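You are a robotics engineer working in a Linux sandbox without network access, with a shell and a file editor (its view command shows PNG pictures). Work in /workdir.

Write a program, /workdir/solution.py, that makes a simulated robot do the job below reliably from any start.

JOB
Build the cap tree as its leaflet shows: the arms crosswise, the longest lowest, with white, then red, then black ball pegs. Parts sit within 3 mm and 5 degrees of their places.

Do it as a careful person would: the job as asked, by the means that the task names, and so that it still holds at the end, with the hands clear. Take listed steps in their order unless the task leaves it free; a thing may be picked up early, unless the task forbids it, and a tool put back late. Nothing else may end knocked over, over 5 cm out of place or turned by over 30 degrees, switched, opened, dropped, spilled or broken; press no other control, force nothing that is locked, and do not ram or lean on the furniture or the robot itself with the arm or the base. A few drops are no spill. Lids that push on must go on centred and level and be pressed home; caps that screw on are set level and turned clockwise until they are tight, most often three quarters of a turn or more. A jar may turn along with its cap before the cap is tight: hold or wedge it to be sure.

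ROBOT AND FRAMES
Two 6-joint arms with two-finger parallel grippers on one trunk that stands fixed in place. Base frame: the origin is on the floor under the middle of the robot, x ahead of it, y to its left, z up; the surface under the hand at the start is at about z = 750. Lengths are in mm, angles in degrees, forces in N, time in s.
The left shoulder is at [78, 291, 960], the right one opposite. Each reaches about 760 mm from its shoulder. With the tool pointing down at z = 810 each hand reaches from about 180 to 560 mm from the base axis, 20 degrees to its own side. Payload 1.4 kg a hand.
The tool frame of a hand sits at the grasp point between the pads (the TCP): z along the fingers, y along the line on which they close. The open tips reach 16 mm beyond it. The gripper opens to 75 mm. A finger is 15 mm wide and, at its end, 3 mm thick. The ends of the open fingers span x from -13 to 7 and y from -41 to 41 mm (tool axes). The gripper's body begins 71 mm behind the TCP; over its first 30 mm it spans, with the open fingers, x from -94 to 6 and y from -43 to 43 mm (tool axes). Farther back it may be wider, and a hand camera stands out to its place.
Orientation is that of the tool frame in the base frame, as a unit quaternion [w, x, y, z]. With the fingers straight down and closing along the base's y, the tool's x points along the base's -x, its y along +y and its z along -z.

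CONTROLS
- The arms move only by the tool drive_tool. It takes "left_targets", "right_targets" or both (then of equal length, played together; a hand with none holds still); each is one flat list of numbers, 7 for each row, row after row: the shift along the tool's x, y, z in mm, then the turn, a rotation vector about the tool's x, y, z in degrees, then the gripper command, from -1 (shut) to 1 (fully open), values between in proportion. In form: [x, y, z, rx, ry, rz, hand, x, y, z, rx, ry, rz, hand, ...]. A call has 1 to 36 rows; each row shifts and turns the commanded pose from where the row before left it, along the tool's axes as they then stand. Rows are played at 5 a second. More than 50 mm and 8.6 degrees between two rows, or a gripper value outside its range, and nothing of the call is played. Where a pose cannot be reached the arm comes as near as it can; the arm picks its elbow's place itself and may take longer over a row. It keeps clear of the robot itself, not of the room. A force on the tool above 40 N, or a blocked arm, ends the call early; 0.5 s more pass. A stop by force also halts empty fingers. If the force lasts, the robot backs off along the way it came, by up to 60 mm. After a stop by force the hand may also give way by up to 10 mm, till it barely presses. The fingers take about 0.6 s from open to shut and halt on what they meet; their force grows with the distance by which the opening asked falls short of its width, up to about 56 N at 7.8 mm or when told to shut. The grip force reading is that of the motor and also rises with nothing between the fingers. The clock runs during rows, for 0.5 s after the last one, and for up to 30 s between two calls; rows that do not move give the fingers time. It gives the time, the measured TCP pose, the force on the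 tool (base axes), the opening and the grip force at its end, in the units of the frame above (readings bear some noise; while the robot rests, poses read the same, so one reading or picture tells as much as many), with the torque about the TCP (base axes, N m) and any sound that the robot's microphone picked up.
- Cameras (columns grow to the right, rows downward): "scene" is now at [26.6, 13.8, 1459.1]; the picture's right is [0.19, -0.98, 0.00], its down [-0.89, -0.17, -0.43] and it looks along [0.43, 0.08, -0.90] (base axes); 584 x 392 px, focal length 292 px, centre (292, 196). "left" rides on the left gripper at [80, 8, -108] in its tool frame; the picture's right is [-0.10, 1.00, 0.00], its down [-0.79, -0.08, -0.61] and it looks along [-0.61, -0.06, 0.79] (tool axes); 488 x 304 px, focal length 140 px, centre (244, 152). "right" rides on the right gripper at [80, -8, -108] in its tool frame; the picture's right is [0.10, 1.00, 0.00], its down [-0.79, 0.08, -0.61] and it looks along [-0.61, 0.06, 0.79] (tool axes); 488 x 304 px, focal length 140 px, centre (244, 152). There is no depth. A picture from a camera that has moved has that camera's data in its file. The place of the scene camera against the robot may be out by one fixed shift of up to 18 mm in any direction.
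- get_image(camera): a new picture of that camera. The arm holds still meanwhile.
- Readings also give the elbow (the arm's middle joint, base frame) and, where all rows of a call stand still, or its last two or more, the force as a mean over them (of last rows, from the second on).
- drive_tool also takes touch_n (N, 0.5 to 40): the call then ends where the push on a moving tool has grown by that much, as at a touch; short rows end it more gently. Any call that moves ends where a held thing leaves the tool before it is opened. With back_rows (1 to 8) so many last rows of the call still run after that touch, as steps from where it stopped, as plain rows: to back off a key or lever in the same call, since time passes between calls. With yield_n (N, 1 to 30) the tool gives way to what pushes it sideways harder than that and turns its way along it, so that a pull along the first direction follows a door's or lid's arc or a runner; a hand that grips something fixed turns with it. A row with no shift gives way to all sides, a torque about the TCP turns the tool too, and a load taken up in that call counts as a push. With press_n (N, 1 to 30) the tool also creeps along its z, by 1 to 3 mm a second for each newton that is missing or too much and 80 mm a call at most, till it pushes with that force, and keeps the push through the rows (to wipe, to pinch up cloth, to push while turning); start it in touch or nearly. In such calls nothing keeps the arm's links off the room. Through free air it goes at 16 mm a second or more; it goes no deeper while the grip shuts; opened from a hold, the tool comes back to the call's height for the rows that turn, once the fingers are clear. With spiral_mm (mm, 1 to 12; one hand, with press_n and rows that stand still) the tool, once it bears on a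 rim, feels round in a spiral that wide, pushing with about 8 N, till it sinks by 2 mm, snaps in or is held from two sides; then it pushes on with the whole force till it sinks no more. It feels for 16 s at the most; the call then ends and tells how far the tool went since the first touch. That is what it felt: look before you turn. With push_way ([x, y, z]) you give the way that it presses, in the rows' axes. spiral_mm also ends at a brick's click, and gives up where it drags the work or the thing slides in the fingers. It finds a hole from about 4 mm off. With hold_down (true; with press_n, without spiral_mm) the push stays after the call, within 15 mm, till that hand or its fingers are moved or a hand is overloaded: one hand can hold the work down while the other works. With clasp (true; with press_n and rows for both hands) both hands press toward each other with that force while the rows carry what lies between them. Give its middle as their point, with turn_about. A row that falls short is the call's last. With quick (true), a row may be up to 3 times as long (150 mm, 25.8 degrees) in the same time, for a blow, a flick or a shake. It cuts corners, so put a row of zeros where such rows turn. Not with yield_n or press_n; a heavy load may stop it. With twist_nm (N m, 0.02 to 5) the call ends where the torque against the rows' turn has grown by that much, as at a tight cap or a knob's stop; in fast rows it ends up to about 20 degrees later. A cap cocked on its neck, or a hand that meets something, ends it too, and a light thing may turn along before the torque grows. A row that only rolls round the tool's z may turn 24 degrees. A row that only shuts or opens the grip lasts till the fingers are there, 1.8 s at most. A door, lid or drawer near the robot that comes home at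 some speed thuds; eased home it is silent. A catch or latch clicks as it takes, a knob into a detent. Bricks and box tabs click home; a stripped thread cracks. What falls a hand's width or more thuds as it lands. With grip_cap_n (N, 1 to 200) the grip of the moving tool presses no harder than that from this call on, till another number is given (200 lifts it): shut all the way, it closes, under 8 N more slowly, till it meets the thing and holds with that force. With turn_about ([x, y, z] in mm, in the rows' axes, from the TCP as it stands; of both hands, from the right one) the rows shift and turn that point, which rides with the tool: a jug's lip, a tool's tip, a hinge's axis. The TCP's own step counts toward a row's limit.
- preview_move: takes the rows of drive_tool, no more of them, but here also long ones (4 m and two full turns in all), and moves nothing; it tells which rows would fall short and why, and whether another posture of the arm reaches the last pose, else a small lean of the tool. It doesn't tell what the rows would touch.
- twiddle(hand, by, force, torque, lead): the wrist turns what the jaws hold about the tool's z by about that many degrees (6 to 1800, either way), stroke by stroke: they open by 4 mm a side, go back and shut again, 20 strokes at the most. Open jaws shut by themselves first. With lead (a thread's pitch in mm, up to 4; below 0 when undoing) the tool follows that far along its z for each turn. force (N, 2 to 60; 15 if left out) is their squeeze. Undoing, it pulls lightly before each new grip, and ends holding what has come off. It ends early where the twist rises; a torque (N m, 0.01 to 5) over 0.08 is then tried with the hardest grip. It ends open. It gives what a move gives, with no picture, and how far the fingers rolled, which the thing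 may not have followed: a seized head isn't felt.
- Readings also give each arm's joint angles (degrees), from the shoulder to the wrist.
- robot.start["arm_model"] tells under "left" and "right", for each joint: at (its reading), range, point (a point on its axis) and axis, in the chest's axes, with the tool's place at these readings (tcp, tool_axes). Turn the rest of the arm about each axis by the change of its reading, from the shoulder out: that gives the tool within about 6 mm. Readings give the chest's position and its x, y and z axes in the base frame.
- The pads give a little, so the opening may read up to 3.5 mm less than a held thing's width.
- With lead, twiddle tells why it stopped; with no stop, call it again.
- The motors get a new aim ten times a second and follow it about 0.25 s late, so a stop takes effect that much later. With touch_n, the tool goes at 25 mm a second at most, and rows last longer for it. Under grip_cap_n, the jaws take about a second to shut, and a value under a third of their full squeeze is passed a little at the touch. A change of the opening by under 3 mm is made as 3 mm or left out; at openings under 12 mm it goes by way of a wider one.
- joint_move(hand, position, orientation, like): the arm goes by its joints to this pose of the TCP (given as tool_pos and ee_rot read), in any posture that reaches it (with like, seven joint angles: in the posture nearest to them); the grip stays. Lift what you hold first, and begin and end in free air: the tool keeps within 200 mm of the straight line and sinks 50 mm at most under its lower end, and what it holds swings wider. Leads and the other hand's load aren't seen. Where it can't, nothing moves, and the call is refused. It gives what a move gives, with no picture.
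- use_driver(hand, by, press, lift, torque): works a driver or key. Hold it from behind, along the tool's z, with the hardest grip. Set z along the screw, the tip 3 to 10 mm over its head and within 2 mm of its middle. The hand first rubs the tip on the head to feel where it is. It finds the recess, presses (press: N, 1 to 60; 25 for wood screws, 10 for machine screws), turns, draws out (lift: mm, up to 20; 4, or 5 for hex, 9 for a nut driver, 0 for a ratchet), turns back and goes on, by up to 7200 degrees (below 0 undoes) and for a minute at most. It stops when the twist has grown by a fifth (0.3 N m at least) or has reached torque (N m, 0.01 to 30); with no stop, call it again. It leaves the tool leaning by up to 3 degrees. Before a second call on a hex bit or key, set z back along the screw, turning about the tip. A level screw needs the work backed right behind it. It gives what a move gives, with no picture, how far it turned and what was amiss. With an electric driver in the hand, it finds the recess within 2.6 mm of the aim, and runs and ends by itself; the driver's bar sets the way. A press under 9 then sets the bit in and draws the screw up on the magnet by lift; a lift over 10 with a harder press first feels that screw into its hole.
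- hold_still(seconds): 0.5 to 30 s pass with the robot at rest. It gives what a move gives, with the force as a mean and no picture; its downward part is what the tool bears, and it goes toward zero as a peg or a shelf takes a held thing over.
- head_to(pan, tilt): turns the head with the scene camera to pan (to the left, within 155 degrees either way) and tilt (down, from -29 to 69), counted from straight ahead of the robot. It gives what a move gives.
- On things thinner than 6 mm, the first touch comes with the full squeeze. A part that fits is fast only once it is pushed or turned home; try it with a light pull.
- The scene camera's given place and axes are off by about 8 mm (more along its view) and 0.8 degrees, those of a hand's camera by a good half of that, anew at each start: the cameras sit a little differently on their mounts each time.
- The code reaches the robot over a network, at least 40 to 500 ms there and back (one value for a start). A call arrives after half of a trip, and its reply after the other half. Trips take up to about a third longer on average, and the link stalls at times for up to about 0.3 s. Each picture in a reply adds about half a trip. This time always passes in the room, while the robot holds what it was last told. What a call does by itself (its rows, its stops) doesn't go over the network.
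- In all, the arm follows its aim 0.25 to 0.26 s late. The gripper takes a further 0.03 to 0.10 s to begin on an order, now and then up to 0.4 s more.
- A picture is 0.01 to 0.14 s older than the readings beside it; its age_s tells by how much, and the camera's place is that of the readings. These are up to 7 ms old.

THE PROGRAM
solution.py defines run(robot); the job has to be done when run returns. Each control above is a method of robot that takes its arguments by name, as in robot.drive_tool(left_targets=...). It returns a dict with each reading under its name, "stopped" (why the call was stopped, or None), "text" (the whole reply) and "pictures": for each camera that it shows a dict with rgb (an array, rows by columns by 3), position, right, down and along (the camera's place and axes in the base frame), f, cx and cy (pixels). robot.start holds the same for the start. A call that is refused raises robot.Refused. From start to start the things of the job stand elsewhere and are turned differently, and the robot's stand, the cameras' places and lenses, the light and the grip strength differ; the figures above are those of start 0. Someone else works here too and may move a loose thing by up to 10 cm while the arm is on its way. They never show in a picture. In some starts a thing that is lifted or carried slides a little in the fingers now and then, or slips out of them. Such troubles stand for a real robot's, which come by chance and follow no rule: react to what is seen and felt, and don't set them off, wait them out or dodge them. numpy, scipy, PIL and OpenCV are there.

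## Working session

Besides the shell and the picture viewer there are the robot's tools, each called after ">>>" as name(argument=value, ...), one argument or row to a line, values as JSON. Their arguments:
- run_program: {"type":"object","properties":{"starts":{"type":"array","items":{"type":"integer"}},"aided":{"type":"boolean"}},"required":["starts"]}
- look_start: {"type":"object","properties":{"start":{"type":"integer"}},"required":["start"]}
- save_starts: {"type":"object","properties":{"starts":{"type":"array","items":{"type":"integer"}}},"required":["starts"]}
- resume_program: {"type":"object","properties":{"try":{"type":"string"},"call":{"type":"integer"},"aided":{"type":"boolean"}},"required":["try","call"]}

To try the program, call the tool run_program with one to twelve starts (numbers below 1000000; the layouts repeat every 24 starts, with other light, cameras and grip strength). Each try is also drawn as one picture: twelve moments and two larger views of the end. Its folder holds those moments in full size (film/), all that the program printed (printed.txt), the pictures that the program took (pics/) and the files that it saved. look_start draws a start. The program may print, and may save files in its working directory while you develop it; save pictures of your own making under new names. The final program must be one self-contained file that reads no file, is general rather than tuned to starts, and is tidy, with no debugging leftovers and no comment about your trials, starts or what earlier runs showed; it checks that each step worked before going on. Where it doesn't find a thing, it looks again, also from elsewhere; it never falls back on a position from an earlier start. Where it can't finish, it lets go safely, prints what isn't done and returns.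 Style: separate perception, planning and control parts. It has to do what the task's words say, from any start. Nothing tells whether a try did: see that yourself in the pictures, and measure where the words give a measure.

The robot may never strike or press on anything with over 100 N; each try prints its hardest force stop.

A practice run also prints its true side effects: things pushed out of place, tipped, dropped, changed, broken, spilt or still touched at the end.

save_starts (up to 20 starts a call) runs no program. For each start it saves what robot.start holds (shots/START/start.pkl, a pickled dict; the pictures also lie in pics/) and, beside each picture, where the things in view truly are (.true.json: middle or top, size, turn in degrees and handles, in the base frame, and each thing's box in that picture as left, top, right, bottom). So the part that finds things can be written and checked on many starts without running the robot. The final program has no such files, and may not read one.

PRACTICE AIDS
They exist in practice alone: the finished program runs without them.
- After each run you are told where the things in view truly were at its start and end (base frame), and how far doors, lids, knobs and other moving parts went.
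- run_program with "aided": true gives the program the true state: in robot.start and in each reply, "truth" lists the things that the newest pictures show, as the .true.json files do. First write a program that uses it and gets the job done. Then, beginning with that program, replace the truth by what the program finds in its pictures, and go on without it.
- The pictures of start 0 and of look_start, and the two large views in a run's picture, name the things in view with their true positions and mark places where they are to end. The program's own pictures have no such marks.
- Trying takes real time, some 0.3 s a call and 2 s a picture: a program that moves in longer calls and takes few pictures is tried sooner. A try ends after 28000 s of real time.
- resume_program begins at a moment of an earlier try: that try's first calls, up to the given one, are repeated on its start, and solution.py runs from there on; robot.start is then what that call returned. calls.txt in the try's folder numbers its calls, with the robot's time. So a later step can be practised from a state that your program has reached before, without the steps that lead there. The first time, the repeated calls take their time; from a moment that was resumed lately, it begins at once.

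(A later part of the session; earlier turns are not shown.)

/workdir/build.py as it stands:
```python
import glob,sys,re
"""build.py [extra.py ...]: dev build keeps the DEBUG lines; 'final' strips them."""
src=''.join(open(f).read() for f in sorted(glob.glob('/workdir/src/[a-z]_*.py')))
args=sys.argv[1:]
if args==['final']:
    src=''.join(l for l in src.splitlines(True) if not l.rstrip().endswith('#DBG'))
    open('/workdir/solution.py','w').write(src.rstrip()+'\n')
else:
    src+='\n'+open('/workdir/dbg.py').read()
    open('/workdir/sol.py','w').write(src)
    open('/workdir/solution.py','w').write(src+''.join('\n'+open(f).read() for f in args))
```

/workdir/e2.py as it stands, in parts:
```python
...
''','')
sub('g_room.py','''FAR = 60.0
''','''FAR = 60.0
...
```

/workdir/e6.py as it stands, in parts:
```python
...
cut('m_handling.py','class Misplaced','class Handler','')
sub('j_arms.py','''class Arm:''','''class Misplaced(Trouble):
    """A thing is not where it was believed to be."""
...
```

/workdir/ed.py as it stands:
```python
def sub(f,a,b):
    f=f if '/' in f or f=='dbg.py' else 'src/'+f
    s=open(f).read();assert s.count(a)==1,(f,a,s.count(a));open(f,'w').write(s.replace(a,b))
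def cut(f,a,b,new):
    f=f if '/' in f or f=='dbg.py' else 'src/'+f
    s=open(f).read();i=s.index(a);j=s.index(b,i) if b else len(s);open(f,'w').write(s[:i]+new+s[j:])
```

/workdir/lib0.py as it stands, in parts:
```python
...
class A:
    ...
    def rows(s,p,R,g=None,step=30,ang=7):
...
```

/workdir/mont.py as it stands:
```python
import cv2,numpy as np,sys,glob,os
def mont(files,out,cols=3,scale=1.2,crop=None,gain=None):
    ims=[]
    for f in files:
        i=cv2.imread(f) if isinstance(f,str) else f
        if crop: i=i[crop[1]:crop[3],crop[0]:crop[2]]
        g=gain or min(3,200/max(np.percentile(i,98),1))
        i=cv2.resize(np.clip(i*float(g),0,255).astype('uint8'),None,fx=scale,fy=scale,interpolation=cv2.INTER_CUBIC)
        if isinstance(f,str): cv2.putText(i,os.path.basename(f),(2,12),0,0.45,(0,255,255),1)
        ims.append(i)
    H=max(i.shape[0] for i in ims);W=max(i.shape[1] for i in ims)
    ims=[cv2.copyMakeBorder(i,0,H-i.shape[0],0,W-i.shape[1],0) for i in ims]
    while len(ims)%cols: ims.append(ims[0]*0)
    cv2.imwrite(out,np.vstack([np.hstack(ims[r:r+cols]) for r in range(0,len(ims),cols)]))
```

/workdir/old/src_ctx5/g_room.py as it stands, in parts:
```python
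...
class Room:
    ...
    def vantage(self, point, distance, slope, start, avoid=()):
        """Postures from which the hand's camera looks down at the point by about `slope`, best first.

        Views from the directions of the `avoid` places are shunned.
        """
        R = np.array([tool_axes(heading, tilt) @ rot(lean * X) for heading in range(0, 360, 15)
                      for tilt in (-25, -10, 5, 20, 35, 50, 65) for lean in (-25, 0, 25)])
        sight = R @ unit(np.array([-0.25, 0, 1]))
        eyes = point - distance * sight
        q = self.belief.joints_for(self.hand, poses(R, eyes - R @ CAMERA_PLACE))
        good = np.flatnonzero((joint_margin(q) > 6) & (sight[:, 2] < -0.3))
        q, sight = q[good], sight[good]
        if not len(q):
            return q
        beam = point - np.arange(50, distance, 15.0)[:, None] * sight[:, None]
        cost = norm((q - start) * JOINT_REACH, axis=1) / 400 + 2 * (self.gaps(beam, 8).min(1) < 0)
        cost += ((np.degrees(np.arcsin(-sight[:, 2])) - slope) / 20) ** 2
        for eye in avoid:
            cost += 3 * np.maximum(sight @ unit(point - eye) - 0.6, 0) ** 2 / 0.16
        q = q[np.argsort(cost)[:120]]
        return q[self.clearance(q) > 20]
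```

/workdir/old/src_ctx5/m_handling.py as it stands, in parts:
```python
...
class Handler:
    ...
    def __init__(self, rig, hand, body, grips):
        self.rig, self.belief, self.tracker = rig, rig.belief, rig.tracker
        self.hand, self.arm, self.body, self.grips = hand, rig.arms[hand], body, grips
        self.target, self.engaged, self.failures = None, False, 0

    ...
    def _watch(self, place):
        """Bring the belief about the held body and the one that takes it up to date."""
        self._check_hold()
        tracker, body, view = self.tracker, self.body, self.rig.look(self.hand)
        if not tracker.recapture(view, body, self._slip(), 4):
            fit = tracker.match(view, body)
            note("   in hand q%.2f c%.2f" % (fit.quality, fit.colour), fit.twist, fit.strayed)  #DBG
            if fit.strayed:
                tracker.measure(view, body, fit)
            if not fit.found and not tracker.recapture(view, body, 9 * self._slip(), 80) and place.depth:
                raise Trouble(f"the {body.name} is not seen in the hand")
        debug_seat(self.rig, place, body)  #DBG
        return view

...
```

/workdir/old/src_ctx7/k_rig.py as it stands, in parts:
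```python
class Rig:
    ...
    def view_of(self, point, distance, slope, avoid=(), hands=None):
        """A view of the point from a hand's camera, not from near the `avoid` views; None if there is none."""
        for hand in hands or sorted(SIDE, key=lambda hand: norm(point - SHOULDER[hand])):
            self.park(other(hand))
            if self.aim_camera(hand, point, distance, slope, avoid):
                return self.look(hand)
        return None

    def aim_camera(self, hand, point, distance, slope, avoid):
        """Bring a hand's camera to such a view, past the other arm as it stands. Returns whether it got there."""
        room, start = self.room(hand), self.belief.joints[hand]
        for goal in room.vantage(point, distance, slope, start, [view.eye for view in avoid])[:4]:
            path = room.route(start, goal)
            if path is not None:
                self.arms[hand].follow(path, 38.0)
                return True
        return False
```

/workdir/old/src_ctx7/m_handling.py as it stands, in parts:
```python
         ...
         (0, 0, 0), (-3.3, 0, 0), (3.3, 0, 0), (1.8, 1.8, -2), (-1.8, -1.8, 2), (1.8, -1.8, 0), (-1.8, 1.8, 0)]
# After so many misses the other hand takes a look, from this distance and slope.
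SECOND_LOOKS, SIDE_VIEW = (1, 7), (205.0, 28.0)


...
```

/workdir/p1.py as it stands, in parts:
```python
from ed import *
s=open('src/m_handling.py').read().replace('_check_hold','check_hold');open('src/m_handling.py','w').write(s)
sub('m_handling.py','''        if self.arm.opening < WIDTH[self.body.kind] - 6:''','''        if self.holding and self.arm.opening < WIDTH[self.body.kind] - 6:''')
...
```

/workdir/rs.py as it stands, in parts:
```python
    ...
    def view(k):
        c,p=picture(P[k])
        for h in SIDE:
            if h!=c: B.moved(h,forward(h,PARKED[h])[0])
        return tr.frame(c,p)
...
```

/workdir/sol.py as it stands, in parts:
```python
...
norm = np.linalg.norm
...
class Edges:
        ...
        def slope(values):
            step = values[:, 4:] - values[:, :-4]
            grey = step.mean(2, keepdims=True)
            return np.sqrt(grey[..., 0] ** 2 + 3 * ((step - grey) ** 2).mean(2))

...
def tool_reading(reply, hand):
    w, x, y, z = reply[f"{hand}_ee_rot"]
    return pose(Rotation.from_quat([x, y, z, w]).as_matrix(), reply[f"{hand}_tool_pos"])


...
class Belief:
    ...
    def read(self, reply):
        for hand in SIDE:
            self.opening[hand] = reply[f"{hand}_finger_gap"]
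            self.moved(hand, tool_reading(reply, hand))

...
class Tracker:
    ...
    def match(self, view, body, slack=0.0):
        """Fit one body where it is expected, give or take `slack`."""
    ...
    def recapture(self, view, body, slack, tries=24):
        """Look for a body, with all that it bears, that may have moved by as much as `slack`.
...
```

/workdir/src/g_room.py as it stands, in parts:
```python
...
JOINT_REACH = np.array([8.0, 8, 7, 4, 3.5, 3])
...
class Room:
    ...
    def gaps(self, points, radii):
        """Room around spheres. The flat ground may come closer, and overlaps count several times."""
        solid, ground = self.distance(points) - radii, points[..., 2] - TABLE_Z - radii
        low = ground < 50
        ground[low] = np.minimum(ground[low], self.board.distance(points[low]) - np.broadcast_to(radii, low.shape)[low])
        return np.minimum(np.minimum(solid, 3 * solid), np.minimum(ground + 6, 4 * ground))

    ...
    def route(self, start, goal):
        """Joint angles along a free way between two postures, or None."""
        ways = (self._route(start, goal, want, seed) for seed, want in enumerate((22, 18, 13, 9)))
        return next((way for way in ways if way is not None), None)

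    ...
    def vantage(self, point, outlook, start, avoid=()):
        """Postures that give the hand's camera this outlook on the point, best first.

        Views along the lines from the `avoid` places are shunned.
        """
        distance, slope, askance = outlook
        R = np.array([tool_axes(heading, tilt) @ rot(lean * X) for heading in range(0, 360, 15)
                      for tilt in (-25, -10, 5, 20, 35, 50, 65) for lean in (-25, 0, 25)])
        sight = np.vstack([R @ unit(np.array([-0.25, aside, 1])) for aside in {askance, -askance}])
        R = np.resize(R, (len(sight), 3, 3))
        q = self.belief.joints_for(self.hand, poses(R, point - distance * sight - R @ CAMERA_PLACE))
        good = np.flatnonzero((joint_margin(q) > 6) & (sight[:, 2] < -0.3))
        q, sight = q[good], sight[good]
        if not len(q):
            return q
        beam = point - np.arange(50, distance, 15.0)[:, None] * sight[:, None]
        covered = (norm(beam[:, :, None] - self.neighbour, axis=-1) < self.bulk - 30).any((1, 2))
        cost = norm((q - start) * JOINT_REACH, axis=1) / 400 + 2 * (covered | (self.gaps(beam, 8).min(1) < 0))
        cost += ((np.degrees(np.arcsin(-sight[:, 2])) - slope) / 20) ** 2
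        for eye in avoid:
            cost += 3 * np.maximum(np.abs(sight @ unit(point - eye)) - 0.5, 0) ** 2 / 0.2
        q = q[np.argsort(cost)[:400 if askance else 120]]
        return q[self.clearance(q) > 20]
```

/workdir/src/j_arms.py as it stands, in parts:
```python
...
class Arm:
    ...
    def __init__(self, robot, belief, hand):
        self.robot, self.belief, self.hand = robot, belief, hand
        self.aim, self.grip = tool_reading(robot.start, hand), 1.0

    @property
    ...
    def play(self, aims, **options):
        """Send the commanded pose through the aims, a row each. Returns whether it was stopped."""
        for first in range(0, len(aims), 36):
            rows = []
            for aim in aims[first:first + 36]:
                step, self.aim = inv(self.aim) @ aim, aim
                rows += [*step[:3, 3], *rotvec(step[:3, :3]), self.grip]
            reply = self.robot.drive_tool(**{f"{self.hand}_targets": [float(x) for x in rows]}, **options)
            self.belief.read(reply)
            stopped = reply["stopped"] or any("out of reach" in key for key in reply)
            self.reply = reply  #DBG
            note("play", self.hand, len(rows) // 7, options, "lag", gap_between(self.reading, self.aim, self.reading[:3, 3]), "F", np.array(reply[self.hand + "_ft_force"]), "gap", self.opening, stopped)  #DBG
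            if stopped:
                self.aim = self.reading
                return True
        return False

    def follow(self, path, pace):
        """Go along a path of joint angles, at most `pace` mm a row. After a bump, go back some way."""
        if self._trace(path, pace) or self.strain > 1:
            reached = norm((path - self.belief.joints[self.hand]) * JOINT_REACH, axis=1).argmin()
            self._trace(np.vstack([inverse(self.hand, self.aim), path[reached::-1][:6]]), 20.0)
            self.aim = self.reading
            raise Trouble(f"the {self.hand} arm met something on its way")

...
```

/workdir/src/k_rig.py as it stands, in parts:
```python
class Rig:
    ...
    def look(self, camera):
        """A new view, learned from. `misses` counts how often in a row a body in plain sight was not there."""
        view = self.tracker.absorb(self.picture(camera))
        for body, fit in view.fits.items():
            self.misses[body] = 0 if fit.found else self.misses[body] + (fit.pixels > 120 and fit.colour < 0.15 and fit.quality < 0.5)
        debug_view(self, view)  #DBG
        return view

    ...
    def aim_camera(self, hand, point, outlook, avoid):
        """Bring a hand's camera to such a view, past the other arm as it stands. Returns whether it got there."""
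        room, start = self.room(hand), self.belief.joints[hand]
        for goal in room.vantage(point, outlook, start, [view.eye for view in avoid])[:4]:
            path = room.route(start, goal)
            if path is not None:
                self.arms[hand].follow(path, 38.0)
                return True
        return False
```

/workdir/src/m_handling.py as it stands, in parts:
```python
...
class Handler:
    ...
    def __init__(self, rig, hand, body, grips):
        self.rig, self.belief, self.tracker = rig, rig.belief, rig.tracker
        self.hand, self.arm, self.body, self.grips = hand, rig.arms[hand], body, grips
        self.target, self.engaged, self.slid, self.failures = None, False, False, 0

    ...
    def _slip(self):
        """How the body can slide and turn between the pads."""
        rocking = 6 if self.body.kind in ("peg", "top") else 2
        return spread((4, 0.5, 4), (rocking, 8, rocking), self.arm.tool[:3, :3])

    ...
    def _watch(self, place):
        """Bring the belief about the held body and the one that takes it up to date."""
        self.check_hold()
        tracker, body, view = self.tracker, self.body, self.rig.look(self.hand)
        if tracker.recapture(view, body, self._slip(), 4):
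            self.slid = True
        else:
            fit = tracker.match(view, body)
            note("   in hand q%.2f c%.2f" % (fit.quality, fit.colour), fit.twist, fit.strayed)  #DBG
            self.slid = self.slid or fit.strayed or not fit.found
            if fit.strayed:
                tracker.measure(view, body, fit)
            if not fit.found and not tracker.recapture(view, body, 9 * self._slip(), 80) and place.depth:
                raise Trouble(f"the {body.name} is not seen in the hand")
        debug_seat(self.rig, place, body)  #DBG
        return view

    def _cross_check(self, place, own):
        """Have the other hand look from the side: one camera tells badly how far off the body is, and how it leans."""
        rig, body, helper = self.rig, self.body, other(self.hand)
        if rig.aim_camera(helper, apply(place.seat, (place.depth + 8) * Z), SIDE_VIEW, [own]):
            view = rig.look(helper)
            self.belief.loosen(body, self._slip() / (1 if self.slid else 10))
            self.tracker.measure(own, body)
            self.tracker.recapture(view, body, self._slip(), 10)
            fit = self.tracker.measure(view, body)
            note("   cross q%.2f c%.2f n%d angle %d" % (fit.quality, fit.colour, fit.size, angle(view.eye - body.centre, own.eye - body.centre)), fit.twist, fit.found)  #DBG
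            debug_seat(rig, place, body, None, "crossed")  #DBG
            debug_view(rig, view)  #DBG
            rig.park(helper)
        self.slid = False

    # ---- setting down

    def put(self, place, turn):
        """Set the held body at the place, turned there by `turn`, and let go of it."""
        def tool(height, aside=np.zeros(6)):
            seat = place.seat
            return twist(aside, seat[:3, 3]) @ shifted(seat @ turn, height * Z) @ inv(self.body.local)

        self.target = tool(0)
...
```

```bash
cd /workdir && cat > t26.py <<'E'
import re,glob,numpy as np,sys
np.set_printoptions(precision=1,suppress=True,linewidth=200)
vec=lambda s:np.array(s.split(),float)
D={'arm':32,'block':18,'top':18,'peg':13};rows={}
for f in sorted(sum((glob.glob('runs/%s_*/log.txt'%r) for r in sys.argv[1:]),[])):
    L=open(f).read().split('\n')
    for i,l in enumerate(L):
        m=re.match(r'\s+probe (.*) off \[(.*?)\].*relerr \[(.*)\]',l)
        if not m: continue
        r=re.match(r'\s+ready (.*) off \[(.*?)\].*relerr \[(.*)\]',L[i-2]);p=[re.search(r'lag \[(.*?)\] F \[(.*?)\]',L[k]) for k in (i-3,i-1)]
        if not r or not all(p): continue
        k=m[1].split()[-1];nxt=next(x for x in L[i+1:] if x.startswith('MISS') or 'lower' in x)
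        o,e,o0,e0=vec(m[2]),vec(m[3]),vec(r[2]),vec(r[3])
        rows.setdefault((k,nxt.startswith('MISS')),[]).append([o0[2]-D[k],o[2]-D[k],o[2]-D[k]-e[2],vec(p[0][1])[2],vec(p[1][1])[2],vec(p[0][2])[2],vec(p[1][2])[2],np.hypot(*(o[:2]-e[:2])),o[5]-e[3]])
print('ready z, probe z, true z, lag before, lag after, Fz before, Fz after, true off, yaw')
for k,v in sorted(rows.items()):
    v=np.array(v);print(k,len(v),v.mean(0),v.std(0))
    if k[0] in('block','top') and k[1]: print(v)
print(np.array(rows['arm',False])[np.argsort(-np.array(rows['arm',False])[:,2])[:8]])
E
python3 t26.py 016 017 020
```

```text
ready z, probe z, true z, lag before, lag after, Fz before, Fz after, true off, yaw
('arm', False) 80 [ 3.1 -5.8 -5.5  1.   0.8 -1.   0.1  0.6  0.1] [0.6 1.2 1.7 1.1 1.4 1.1 0.9 0.5 0.9]
('arm', True) 41 [ 2.8 -1.9 -0.1  1.3 -2.8 -0.9  7.4  3.2  0.1] [0.8 0.8 0.5 1.  1.1 0.9 3.4 1.2 0.9]
('block', False) 55 [ 2.9 -5.1 -5.3  1.6  0.6 -0.6 -0.1  0.8  0.2] [0.8 1.  1.8 1.3 1.2 0.8 0.9 0.6 0.9]
('block', True) 25 [ 2.9 -2.5 -2.   1.5 -2.1 -0.5  4.4  1.6 -1. ] [0.9 0.9 1.2 1.2 1.7 0.7 4.8 1.2 1.6]
[[ 3.3 -3.2 -2.   2.  -0.7 -0.1  1.   1.4  0. ]
 [ 3.4 -1.8 -2.   1.7 -2.6 -1.3  5.4  1.3 -1. ]
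 [ 2.6 -2.7 -3.   2.4 -0.9  0.2  3.8  1.8 -1. ]
 [ 3.7 -2.2 -2.   1.9 -2.  -1.3  4.   1.2 -1. ]
 [ 3.4 -2.4 -3.   2.8 -0.9 -0.8  2.1  2.3 -1. ]
 [ 2.8 -2.2 -1.   2.2 -1.7  0.8  6.4  4.9 -1. ]
 [ 3.8 -1.9 -2.   2.8 -1.3  0.6  1.1  1.8  1. ]
 [ 2.9 -1.9 -2.   2.7 -1.5 -1.3  1.8  3.8 -3. ]
 [ 2.6 -3.1 -3.   0.4 -2.4 -0.5  2.2  0.5  0. ]
 [ 1.6 -3.5 -3.   0.8 -1.8 -1.   0.6  0.2  0. ]
 [ 0.1 -3.4 -3.   1.9 -0.7  0.4  2.9  0.7  0. ]
 [ 2.7 -3.5 -3.   1.8 -0.8  0.2  0.5  0.6  0. ]
 [ 2.6 -2.8 -1.   1.  -2.2  0.   0.6  0.5  0. ]
 [ 4.  -1.5  0.1 -0.1 -4.6 -0.5  5.7  1.5  0. ]
 [ 1.5 -3.3 -2.   1.8 -0.9 -0.8 -1.   0.4  0. ]
 [ 3.1 -1.8 -0.   0.3 -3.8  0.1  6.9  3.3  0. ]
 [ 3.1 -3.2 -3.   4.   1.1 -0.4  1.1  0.5  1. ]
 [ 3.5 -2.8 -3.   2.5 -0.7 -0.8  1.3  0.6  1.1]
 [ 3.  -2.9 -3.   0.4 -2.7 -0.4  8.3  0.8 -4. ]
 [ 3.4 -2.9 -3.  -0.2 -3.4 -1.3  6.5  0.2 -4. ]
 [ 3.6 -0.7  0.   0.4 -5.  -0.8 14.9  3.  -3. ]
 [ 3.1 -0.7  0.  -0.6 -6.  -1.4 16.6  3.4 -4. ]
 [ 3.4 -1.   0.  -0.1 -5.1 -0.6 15.1  2.5 -3. ]
 [ 3.3 -3.7 -3.   3.2  0.8 -1.7  1.4  0.9 -1.2]
 [ 1.4 -2.4 -3.   2.  -1.6 -0.6  0.1  1.  -1. ]]
('peg', False) 163 [ 3.1 -5.9 -6.2  0.6  0.5 -0.4  0.4  1.   0. ] [0.9 1.1 1.5 1.4 1.5 1.1 0.9 0.8 0.8]
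('peg', True) 251 [ 3.  -4.5 -5.2  0.9 -0.6 -0.4  1.5  3.1  0. ] [1.  1.1 1.9 1.4 1.6 1.1 2.1 2.3 0.8]
('top', False) 25 [ 3.8 -6.6 -7.2  1.1  1.6 -0.7  0.2  0.7 -0.5] [1.1 1.3 1.6 2.3 2.3 1.1 1.2 0.5 1.1]
('top', True) 2 [ 2.2 -2.8 -2.4  3.2 -0.1  0.8 -0.6  1.1  1.4] [0.5 0.2 0.4 0.6 0.3 0.2 1.9 0.5 0.1]
[[ 2.7 -3.  -2.   2.6 -0.4  0.6 -2.5  0.6  1.5]
 [ 1.7 -2.6 -2.8  3.8  0.3  1.   1.4  1.7  1.4]]
[[ 3.  -3.5 -2.   2.  -0.4 -0.7  0.8  1.2  1. ]
 [ 3.4 -3.6 -2.   1.6 -0.7 -0.6  0.5  1.   0. ]
 [ 2.8 -4.7 -3.  -0.5 -1.9  0.2  0.5  0.1 -0.5]
 [ 3.3 -3.7 -3.   1.3 -1.  -1.1 -0.7  0.2  1. ]
 [ 2.4 -3.5 -3.   2.3 -0.4 -2.   0.9  0.8 -0. ]
 [ 3.5 -4.8 -3.   0.3 -0.8 -1.5  0.   0.2  1. ]
 [ 3.2 -3.8 -3.   1.3 -0.9 -0.9 -0.4  0.1  1. ]
 [ 2.1 -4.3 -3.   0.9 -0.8 -0.7  0.4  0.2  0. ]]
```

```bash
cd /workdir && export OMP_NUM_THREADS=1 && cp old/src_ctx7/{g_room,k_rig,l_scout,m_handling}.py src/ && python3 - <<'E'
from ed import *
sub('k_rig.py','''            if self.aim_camera(hand, point, distance, slope, avoid):
                return self.look(hand)
        return None

    def aim_camera(self, hand, point, distance, slope, avoid):
        """Bring a hand's camera to such a view, past the other arm as it stands. Returns whether it got there."""
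        room, start = self.room(hand), self.belief.joints[hand]
        for goal in room.vantage(point, distance, slope, start, [view.eye for view in avoid])[:4]:
            path = room.route(start, goal)
            if path is not None:
                self.arms[hand].follow(path, 38.0)
                return True
        return False
''','''            room, start = self.room(hand), self.belief.joints[hand]
            for goal in room.vantage(point, distance, slope, start, [view.eye for view in avoid])[:4]:
                path = room.route(start, goal)
                if path is not None:
                    self.arms[hand].follow(path, 38.0)
                    return self.look(hand)
        return None
''')
sub('g_room.py','''        covered = (norm(beam[:, :, None] - self.neighbour, axis=-1) < self.bulk - 30).any((1, 2))
        cost = norm((q - start) * JOINT_REACH, axis=1) / 400 + 2 * (covered | (self.gaps(beam, 8).min(1) < 0))
''','''        cost = norm((q - start) * JOINT_REACH, axis=1) / 400 + 2 * (self.gaps(beam, 8).min(1) < 0)
''')
cut('m_handling.py','    def _cross_check(','    # ---- setting down','')
sub('m_handling.py','''# After so many misses the other hand takes a look, from this distance and slope.
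SECOND_LOOKS, SIDE_VIEW = (1, 7), (205.0, 28.0)
''','')
sub('m_handling.py','self.target, self.engaged, self.slid, self.failures = None, False, False, 0','self.target, self.engaged, self.failures = None, False, 0')
sub('m_handling.py','''        if tracker.recapture(view, body, self._slip(), 4):
            self.slid = True
        else:
''','''        if not tracker.recapture(view, body, self._slip(), 4):
''')
sub('m_handling.py','''            self.slid = self.slid or fit.strayed or not fit.found
''','')
sub('j_arms.py','''        self.aim, self.grip = tool_reading(robot.start, hand), 1.0
''','''        self.aim, self.grip, self.upthrust = tool_reading(robot.start, hand), 1.0, 0.0
''')
sub('j_arms.py','''            self.belief.read(reply)
''','''            self.belief.read(reply)
            self.upthrust = reply[f"{self.hand}_ft_force"][2]
''')
E
grep -n "def put" -A62 src/m_handling.py | head -5; python3 build.py; grep -v "^play" runs/020_start2/log.txt | awk '/MOVE top/{n++} n>=1' | head -70 | cut -c1-260
```

```text
123:    def put(self, place, turn):
124-        """Set the held body at the place, turned there by `turn`, and let go of it."""
125-        def tool(height, aside=np.zeros(6)):
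126-            seat = place.seat
127-            return twist(aside, seat[:3, 3]) @ shifted(seat @ turn, height * Z) @ inv(self.body.local)
MOVE top [ 602.4 -211.6  798.1] right cost 1.5 direct griptilt 59 op 65 z [ 47.  73. -50.] [ 61.  62. -50.]
look 142 right t1148 reg 0.68 bb:65/27 la:87/48 ff:80/48 ma:71/48 bb:67/43 tt:51/42 wp:63/59 bp:82/51
   recapture top here 7.7 0.52 best 13.4 0.62 c0.42 [ 0.1 -0.2  0.3 -2.  -1.7 15.5] True
   confirm q0.64 c0.43 top [ 602.6 -211.8  798.4] tilt 2 err [  6.3   0.3   0.3 -14.5   2.7]
TROUBLE the top lies otherwise than thought
PLAN tt 1.5 bp 1.7 bp 8.1
MOVE top [ 602.6 -211.8  798.4] right cost 1.5 direct griptilt 59 op 65 z [ 47.  73. -50.] [ 75.  44. -50.]
look 143 right t1153 reg 0.68 bb:66/26 la:86/47 ff:79/48 bb:67/44 tt:55/36 wp:68/54 bp:77/53
   recapture top here 11.6 0.56 best 18.9 0.68 c0.42 [-0.5  0.4  0.8 -4.9  6.9 17.1] True
   confirm q0.68 c0.42 top [ 601.8 -211.5  799.2] tilt 8 err [5.3 0.3 1.2 2.6 8.2]
TROUBLE the top lies otherwise than thought
PLAN tt 1.5 bp 1.7 bp 8.1
MOVE top [ 601.8 -211.5  799.2] right cost 1.5 direct griptilt 59 op 65 z [ 83.  -6. -55.] [ 61.  62. -50.]
look 144 right t1159 reg 0.68 bb:82/28 la:96/76 tt:80/74! wp:75/53 bp:82/67
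   recapture top here 35.5 0.84 best 35.6 0.84 c0.73 [ 0.2 -0.1 -0.1  0.2 -0.3  0. ] False
   confirm q0.80 c0.74 top [ 601.4 -210.8  798.2] tilt 0 err [5.3 1.2 0.2 0.7 0.7]
look 145 right t1161 reg 0.74 bb:78/37 la:76/81 tt:82/52 wp:70/53 bp:74/55
   recapture top here 38.0 0.83 best 38.2 0.83 c0.52 [ 0.5 -0.2 -0.   0.2  0.  -0.3] False
   confirm q0.82 c0.52 top [ 601.6 -211.   798.3] tilt 0 err [5.3 1.  0.3 0.4 0.6]
look 146 right t1168 reg 0.75 bb:84/24 la:70/84 wp:81/53 bp:76/61
   recapture top here 39.6 0.90 best 39.9 0.90 c0.43 [ 1.3  0.7  0.2  0.1 -0.8 -0.6] False
   held top [ 601.3 -211.   820.8] tilt 0 err [ 6.   0.9  0.7 -0.1 -0.2]
TROUBLE the right arm met something on its way
TROUBLE the top slipped out of the fingers
look 147 scene t1180 reg 0.74 bb:79/92 la:80/73 ff:73/92 ma:79/38 sa:73/76 bb:76/25 bb:60/69 rp:82/80 wp:88/44 rp:83/80 wp:64/42 bp:72/75 bp:66/95
look 148 left t1187 reg 0.68 bb:91/97 la:94/61 ff:73/99 ma:69/3? rp:91/80 wp:71/52
look 149 left t1189 reg 0.74 bb:91/92 ff:72/99 ma:77/3
look 150 right t1199 reg 0.68 bb:79/93 la:77/47 ff:57/95 ma:74/23 sa:79/32 bb:90/71 bb:84/81 rp:87/85 wp:65/60 bp:79/74 bp:78/93
look 151 right t1204 reg 0.71 bb:85/84 la:77/68 ff:69/93 ma:76/95 bb:96/97 rp:70/66 bp:66/63
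   cands top(606,-151,773 t65) 0.59 0.51 6; top(590,-398,770 t87) 0.55 0.49 4;
   cands top(606,-151,773 t66) 0.60 0.52 5;
   take in 0.56 top [ 606.5 -151.5  773.3] tilt 66 err [ 12.2   5.5  -7.5  10.6 -15.6]
PLAN tt 35.3 bp 5.1 bp 40.0
TROUBLE no way to bring the top to its place
look 152 scene t1251 reg 0.75 bb:80/93 la:81/77 ff:70/91 ma:80/40 sa:74/75 bb:75/23 bb:66/67 tt:62/55 rp:80/81 wp:88/43 rp:80/81 wp:64/41 bp:73/75 bp:71/91
look 153 left t1256 reg 0.67 bb:90/96 la:69/61 ff:71/99 ma:70/21 bb:95/95 rp:74/56 wp:52/31
look 154 left t1259 reg 0.65 bb:91/96 la:73/48 ff:74/99 ma:71/38 rp:82/77 wp:54/9?
look 155 right t1266 reg 0.70 bb:81/95 la:69/34 ff:61/94 ma:41/46 tt:43/58 bp:72/71 bp:75/86
look 156 right t1269 reg 0.71 bb:85/95 la:77/71 ff:48/99 ma:76/32 sa:88/86 tt:47/64 rp:93/92 wp:72/81 bp:73/73 bp:61/81
gone block [486.6  85.4 991.4]
   cands block(585,-393,771 t83) 0.48 0.65 8;
   cands
   cands block(585,-393,771 t83) 0.48 0.65 8;
   take in 0.56 block [ 586.  -393.6  771.9] tilt 83 err None
   cands
TROUBLE not found: short arm
look 157 scene t1287 reg 0.73 bb:79/92 la:77/74 ff:71/92 ma:72/42 bb:59/52 rp:79/80 wp:89/44 rp:81/82 wp:50/37 bp:72/77
   cands short arm(686,147,762 t1) 0.42 0.52 0;
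look 158 left t1292 reg 0.67 bb:91/95 la:75/63 ff:75/99 ma:63/38 bb:75/74 rp:73/80 wp:46/7?
look 159 left t1298 reg 0.91 bb:92/98
look 160 right t1306 reg 0.58 bb:61/71 la:65/77 ff:66/93 ma:49/56 bb:57/52 wp:81/39 rp:92/89 bp:77/64
look 161 right t1312 reg 0.72 bb:81/88 la:85/41 ff:63/93 ma:56/41 bb:67/80 bp:81/77
   cands black peg(372,-241,792 t0) 0.55 0.78 13; top(596,-156,779 t84) 0.51 0.68 15; top(583,-395,777 t83) 0.59 0.46 5; short arm(744,68,751 t2) 0.30 0.43 0; short arm(816,158,755 t0) 0.31 0.34 -6; short arm(653,365,755 t0) 0.27 0.16 -49;
   cands block(586,-390,774 t85) 0.61 0.52 9; short arm(757,71,764 t5) 0.33 0.39 -3; short arm(807,169,754 t1) 0.30 0.40 -4; short arm(650,365,760 t4) 0.27 0.18 -46;
   cands short arm(804,152,749 t1) 0.31 0.37 -10; short arm(748,67,759 t3) 0.34 0.34 -5; short arm(658,364,752 t5) 0.27 0.16 -52;
   cands black peg(372,-241,792 t0) 0.55 0.78 13;
   take in 0.66 black peg [ 372.8 -241.9  792. ] tilt 0 err [ 5.  -3.9  0.5 -0.   0.1]
   cands top(595,-156,780 t83) 0.56 0.68 17;
   take in 0.62 top [ 595.6 -156.5  780. ] tilt 83 err [ 4.8  1.  -0.2 -5.2  1.2]
   cands block(587,-392,774 t81) 0.64 0.51 9;
   take in 0.58 block [ 587.9 -392.7  774.2] tilt 81 err None
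   cands short arm(804,152,749 t1) 0.31 0.37 -10; short arm(748,67,759 t3) 0.34 0.34 -5; short arm(658,364,752 t5) 0.27 0.16 -52;
TROUBLE not found: short arm
look 162 scene t1343 reg 0.75 bb:79/92 la:77/73 ff:72/93 ma:74/44 bb:59/51 rp:79/81 wp:88/41 rp:84/80 wp:59/37 bp:74/79
   cands short arm(689,135,762 t2) 0.39 0.49 0;
look 163 left t1349 reg 0.66 bb:90/97 ff:67/99 ma:82/27 rp:89/74
look 164 left t1352 reg 0.82 bb:91/92
look 165 right t1360 reg 0.72 bb:80/92 la:70/65 ff:65/95 ma:72/47 bb:62/82 wp:85/23 rp:74/73 wp:86/61
look 166 right t1364 reg 0.69 bb:81/73 la:61/73 ff:54/66 ma:63/28 bb:80/70 wp:56/42 bp:78/69
   cands top(594,-154,781 t81) 0.56 0.68 12; black peg(358,-238,767 t70) 0.40 0.40 -1; black peg(236,-64,773 t76) 0.31 0.40 -3; black peg(502,506,769 t78) 0.28 0.38 -3; black peg(538,-360,768 t69) 0.29 0.37 -1;
```

```bash
cd /workdir && awk '/^look 146/{n++} n>=1' runs/020_start2/log.txt | head -14 | cut -c1-200; grep -v "^play" runs/020_start2/log.txt | awk '/^look 166/{n++} n>=1' | head -42 | cut -c1-200; python3 - <<'E'
from mont import *
r='runs/020_start2/'
mont([r+'o146_right.jpg',r+'o147_scene.jpg',r+'o152_scene.jpg',r+'o156_right.jpg'],'m.png',2,0.7)
E
grep -n "drive_tool" runs/020_start2/calls.txt | sed -n 1,3p | cut -c1-300
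```

```text
look 146 right t1168 reg 0.75 bb:84/24 la:70/84 wp:81/53 bp:76/61
   recapture top here 39.6 0.90 best 39.9 0.90 c0.43 [ 1.3  0.7  0.2  0.1 -0.8 -0.6] False
   held top [ 601.3 -211.   820.8] tilt 0 err [ 6.   0.9  0.7 -0.1 -0.2]
play right 27 {} lag [-108.8  189.3  108.3   -0.6    6.9   38.1] F [ 0.5  0.2 -1.4] gap 0.00 stopped in row 14 (right hand): the held thing left the tool; the commanded pose is now the measured one
play right 4 {} lag [1.  0.2 0.3 0.1 0.  0.1] F [-3.5 -1.8 -0.4] gap 0.00 False
TROUBLE the right arm met something on its way
TROUBLE the top slipped out of the fingers
play right 19 {} lag [-4.1  0.3  0.2  0.1  0.   0.2] F [ 1.  -1.3  1. ] gap 0.00 False
look 147 scene t1180 reg 0.74 bb:79/92 la:80/73 ff:73/92 ma:79/38 sa:73/76 bb:76/25 bb:60/69 rp:82/80 wp:88/44 rp:83/80 wp:64/42 bp:72/75 bp:66/95
play left 27 {} lag [-0.9  1.2 -1.6 -0.1 -0.3  0.3] F [-1.1  1.1  0.4] gap 52.20 False
look 148 left t1187 reg 0.68 bb:91/97 la:94/61 ff:73/99 ma:69/3? rp:91/80 wp:71/52
play left 8 {} lag [-1.8  2.2 -0.9  0.2 -0.3 -0.3] F [ 2.3 -0.9  0.9] gap 52.20 False
look 149 left t1189 reg 0.74 bb:91/92 ff:72/99 ma:77/3
play left 22 {} lag [-2.7  0.6 -2.1  0.2 -0.5 -0.3] F [ 0.2  0.1 -0.9] gap 52.20 False
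look 166 right t1364 reg 0.69 bb:81/73 la:61/73 ff:54/66 ma:63/28 bb:80/70 wp:56/42 bp:78/69
   cands top(594,-154,781 t81) 0.56 0.68 12; black peg(358,-238,767 t70) 0.40 0.40 -1; black peg(236,-64,773 t76) 0.31 0.40 -3; black peg(502,506,769 t78) 0.28 0.38 -3; black peg(538,-360,768 t69) 0.2
   cands black peg(358,-238,767 t70) 0.40 0.40 -1; black peg(236,-64,773 t76) 0.31 0.40 -3; black peg(502,506,769 t78) 0.28 0.38 -3; black peg(538,-360,768 t69) 0.29 0.37 -1;
   cands top(596,-155,780 t81) 0.55 0.77 18;
   take in 0.66 top [ 596.5 -155.5  780.2] tilt 81 err [  5.8   2.   -0.1 -13.   -0.3]
   cands black peg(358,-238,767 t70) 0.40 0.40 -1; black peg(236,-64,773 t76) 0.31 0.40 -3; black peg(502,506,769 t78) 0.28 0.38 -3; black peg(538,-360,768 t69) 0.29 0.37 -1;
TROUBLE not found: black peg
look 167 scene t1384 reg 0.76 bb:79/92 la:81/76 ff:72/91 ma:80/41 sa:75/79 bb:61/68 bb:78/22 rp:80/81 wp:90/42 rp:82/82 wp:64/49 bp:73/77
look 168 left t1389 reg 0.69 bb:77/95 la:77/67 ff:64/95 ma:73/22 sa:54/89 bb:81/74 bb:83/43 rp:70/41 wp:78/27
look 169 left t1392 reg 0.78 bb:90/88 ff:90/0? ma:75/0?
look 170 right t1400 reg 0.73 bb:80/89 la:81/40 ff:68/95 ma:66/47 sa:82/63 bb:85/79 bb:80/44 rp:74/63 wp:66/46 rp:63/57 bp:72/67
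look 171 right t1406 reg 0.75 bb:83/92 la:76/75 ff:65/94 ma:76/24 bb:93/89 rp:66/81 wp:61/90 bp:82/69
   cands black peg(373,-241,791 t0) 0.55 0.70 15; top(594,-155,782 t80) 0.59 0.65 15; top(588,-398,770 t88) 0.55 0.47 5; top(557,-146,837 t0) 0.45 0.36 -6;
look 172 right t1416 reg 0.70 bb:69/91 la:57/67 ff:81/81 wp:75/65 bp:74/39
look 173 right t1421 reg 0.77 bb:83/95 ff:49/87
   cands black peg(373,-240,791 t0) 0.72 0.70 18;
   take in 0.71 black peg [ 373.1 -240.9  792. ] tilt 0 err [ 5.4 -2.8  0.4 -0.   0.1]
   cands top(595,-156,781 t82) 0.56 0.65 22;
   take in 0.61 top [ 595.1 -156.1  781.3] tilt 82 err [ 4.3  1.3  1.  24.8  0.1]
PLAN tt 5.2 bp 2.2 bp 11.5
MOVE top [ 595.1 -156.1  781.3] right cost 6.0 stop [348.  164.7 758. ] t0 griptilt 52 op 65 z [ 48.  10. -87.] [ 79.  -6. -60.]
look 174 right t1445 reg 0.70 bb:84/26 la:72/93 ff:58/90 tt:70/72 wp:61/73 bp:88/70
   recapture top here 13.1 0.71 best 12.9 0.71 c0.70 [ 1.2  0.2 -0.7  0.1  0.1  0. ] False
   confirm q0.71 c0.73 top [ 597.4 -155.6  780.3] tilt 81 err [ 6.6  1.9 -0.   1.4 -0.1]
look 175 right t1447 reg 0.72 bb:80/17 la:91/94 ff:57/64 tt:73/38 wp:80/64 bp:77/74
   recapture top here 12.6 0.73 best 12.9 0.73 c0.39 [-1.4 -0.2  0.4 -0.  -0.4  0.1] False
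   confirm q0.73 c0.39 top [ 596.9 -155.7  780.3] tilt 82 err [6.1 1.8 0.  3.9 0.4]
look 176 right t1459 reg 0.72 bb:81/20 la:88/91 ff:53/69 wp:69/64 bp:77/77
   recapture top here 6.1 0.71 best 7.0 0.79 c0.43 [-3.3  0.3 -1.6 -0.3 20.  -3.5] False
   held top [ 591.2 -157.3  801.1] tilt 80 err [ 4.3  2.2  2.8 35.3 -1.1]
look 177 right t1479 reg 0.70 bb:74/84 la:75/78 ff:64/96 bb:74/77 wp:86/37 bp:68/21
   recapture top here 13.0 0.89 best 15.3 0.89 c0.25 [ 1.   0.5  0.5 -1.4  0.9  0.8] False
   in hand q0.89 c0.24 [ 1.1  0.8  0.6 -0.2  0.4 -0.4] False
   watch top off [-2.8  3.1 41.4 -0.4  0.8  0.2] bt 0.0 true 0 relerr [-2.5 -0.5 -1.2  2.2 -1.1]
look 178 right t1482 reg 0.66 bb:78/84 la:71/79 ff:74/98 wp:83/36
   recapture top here 12.0 0.84 best 12.8 0.85 c0.45 [ 1.   0.6  0.8 -1.2  0.6  1.3] False
   in hand q0.84 c0.44 [ 1.   0.7  0.8  0.   0.2 -0.1] False
   watch top off [ 0.9 -0.4  9.6 -0.1 -0.  -0. ] bt 0.0 true 0 relerr [-2.3 -0.2 -1.   3.  -1.9]
   lower 2.58 3.63
   lower -0.50 -0.20
   down top off [ 0.1 -0.5 -0.2 -0.2 -0.2  0. ] bt 0.0 true 0 relerr [-3.3 -1.3 -1.8  3.  -0.7]
look 179 right t1491 reg 0.70 bb:76/82 la:76/79 ff:64/95 tt:75/70 wp:83/48 bp:60/14?
1:1 3.2 s drive_tool
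2:2 5.2 s drive_tool
5:5 14.8 s drive_tool
```

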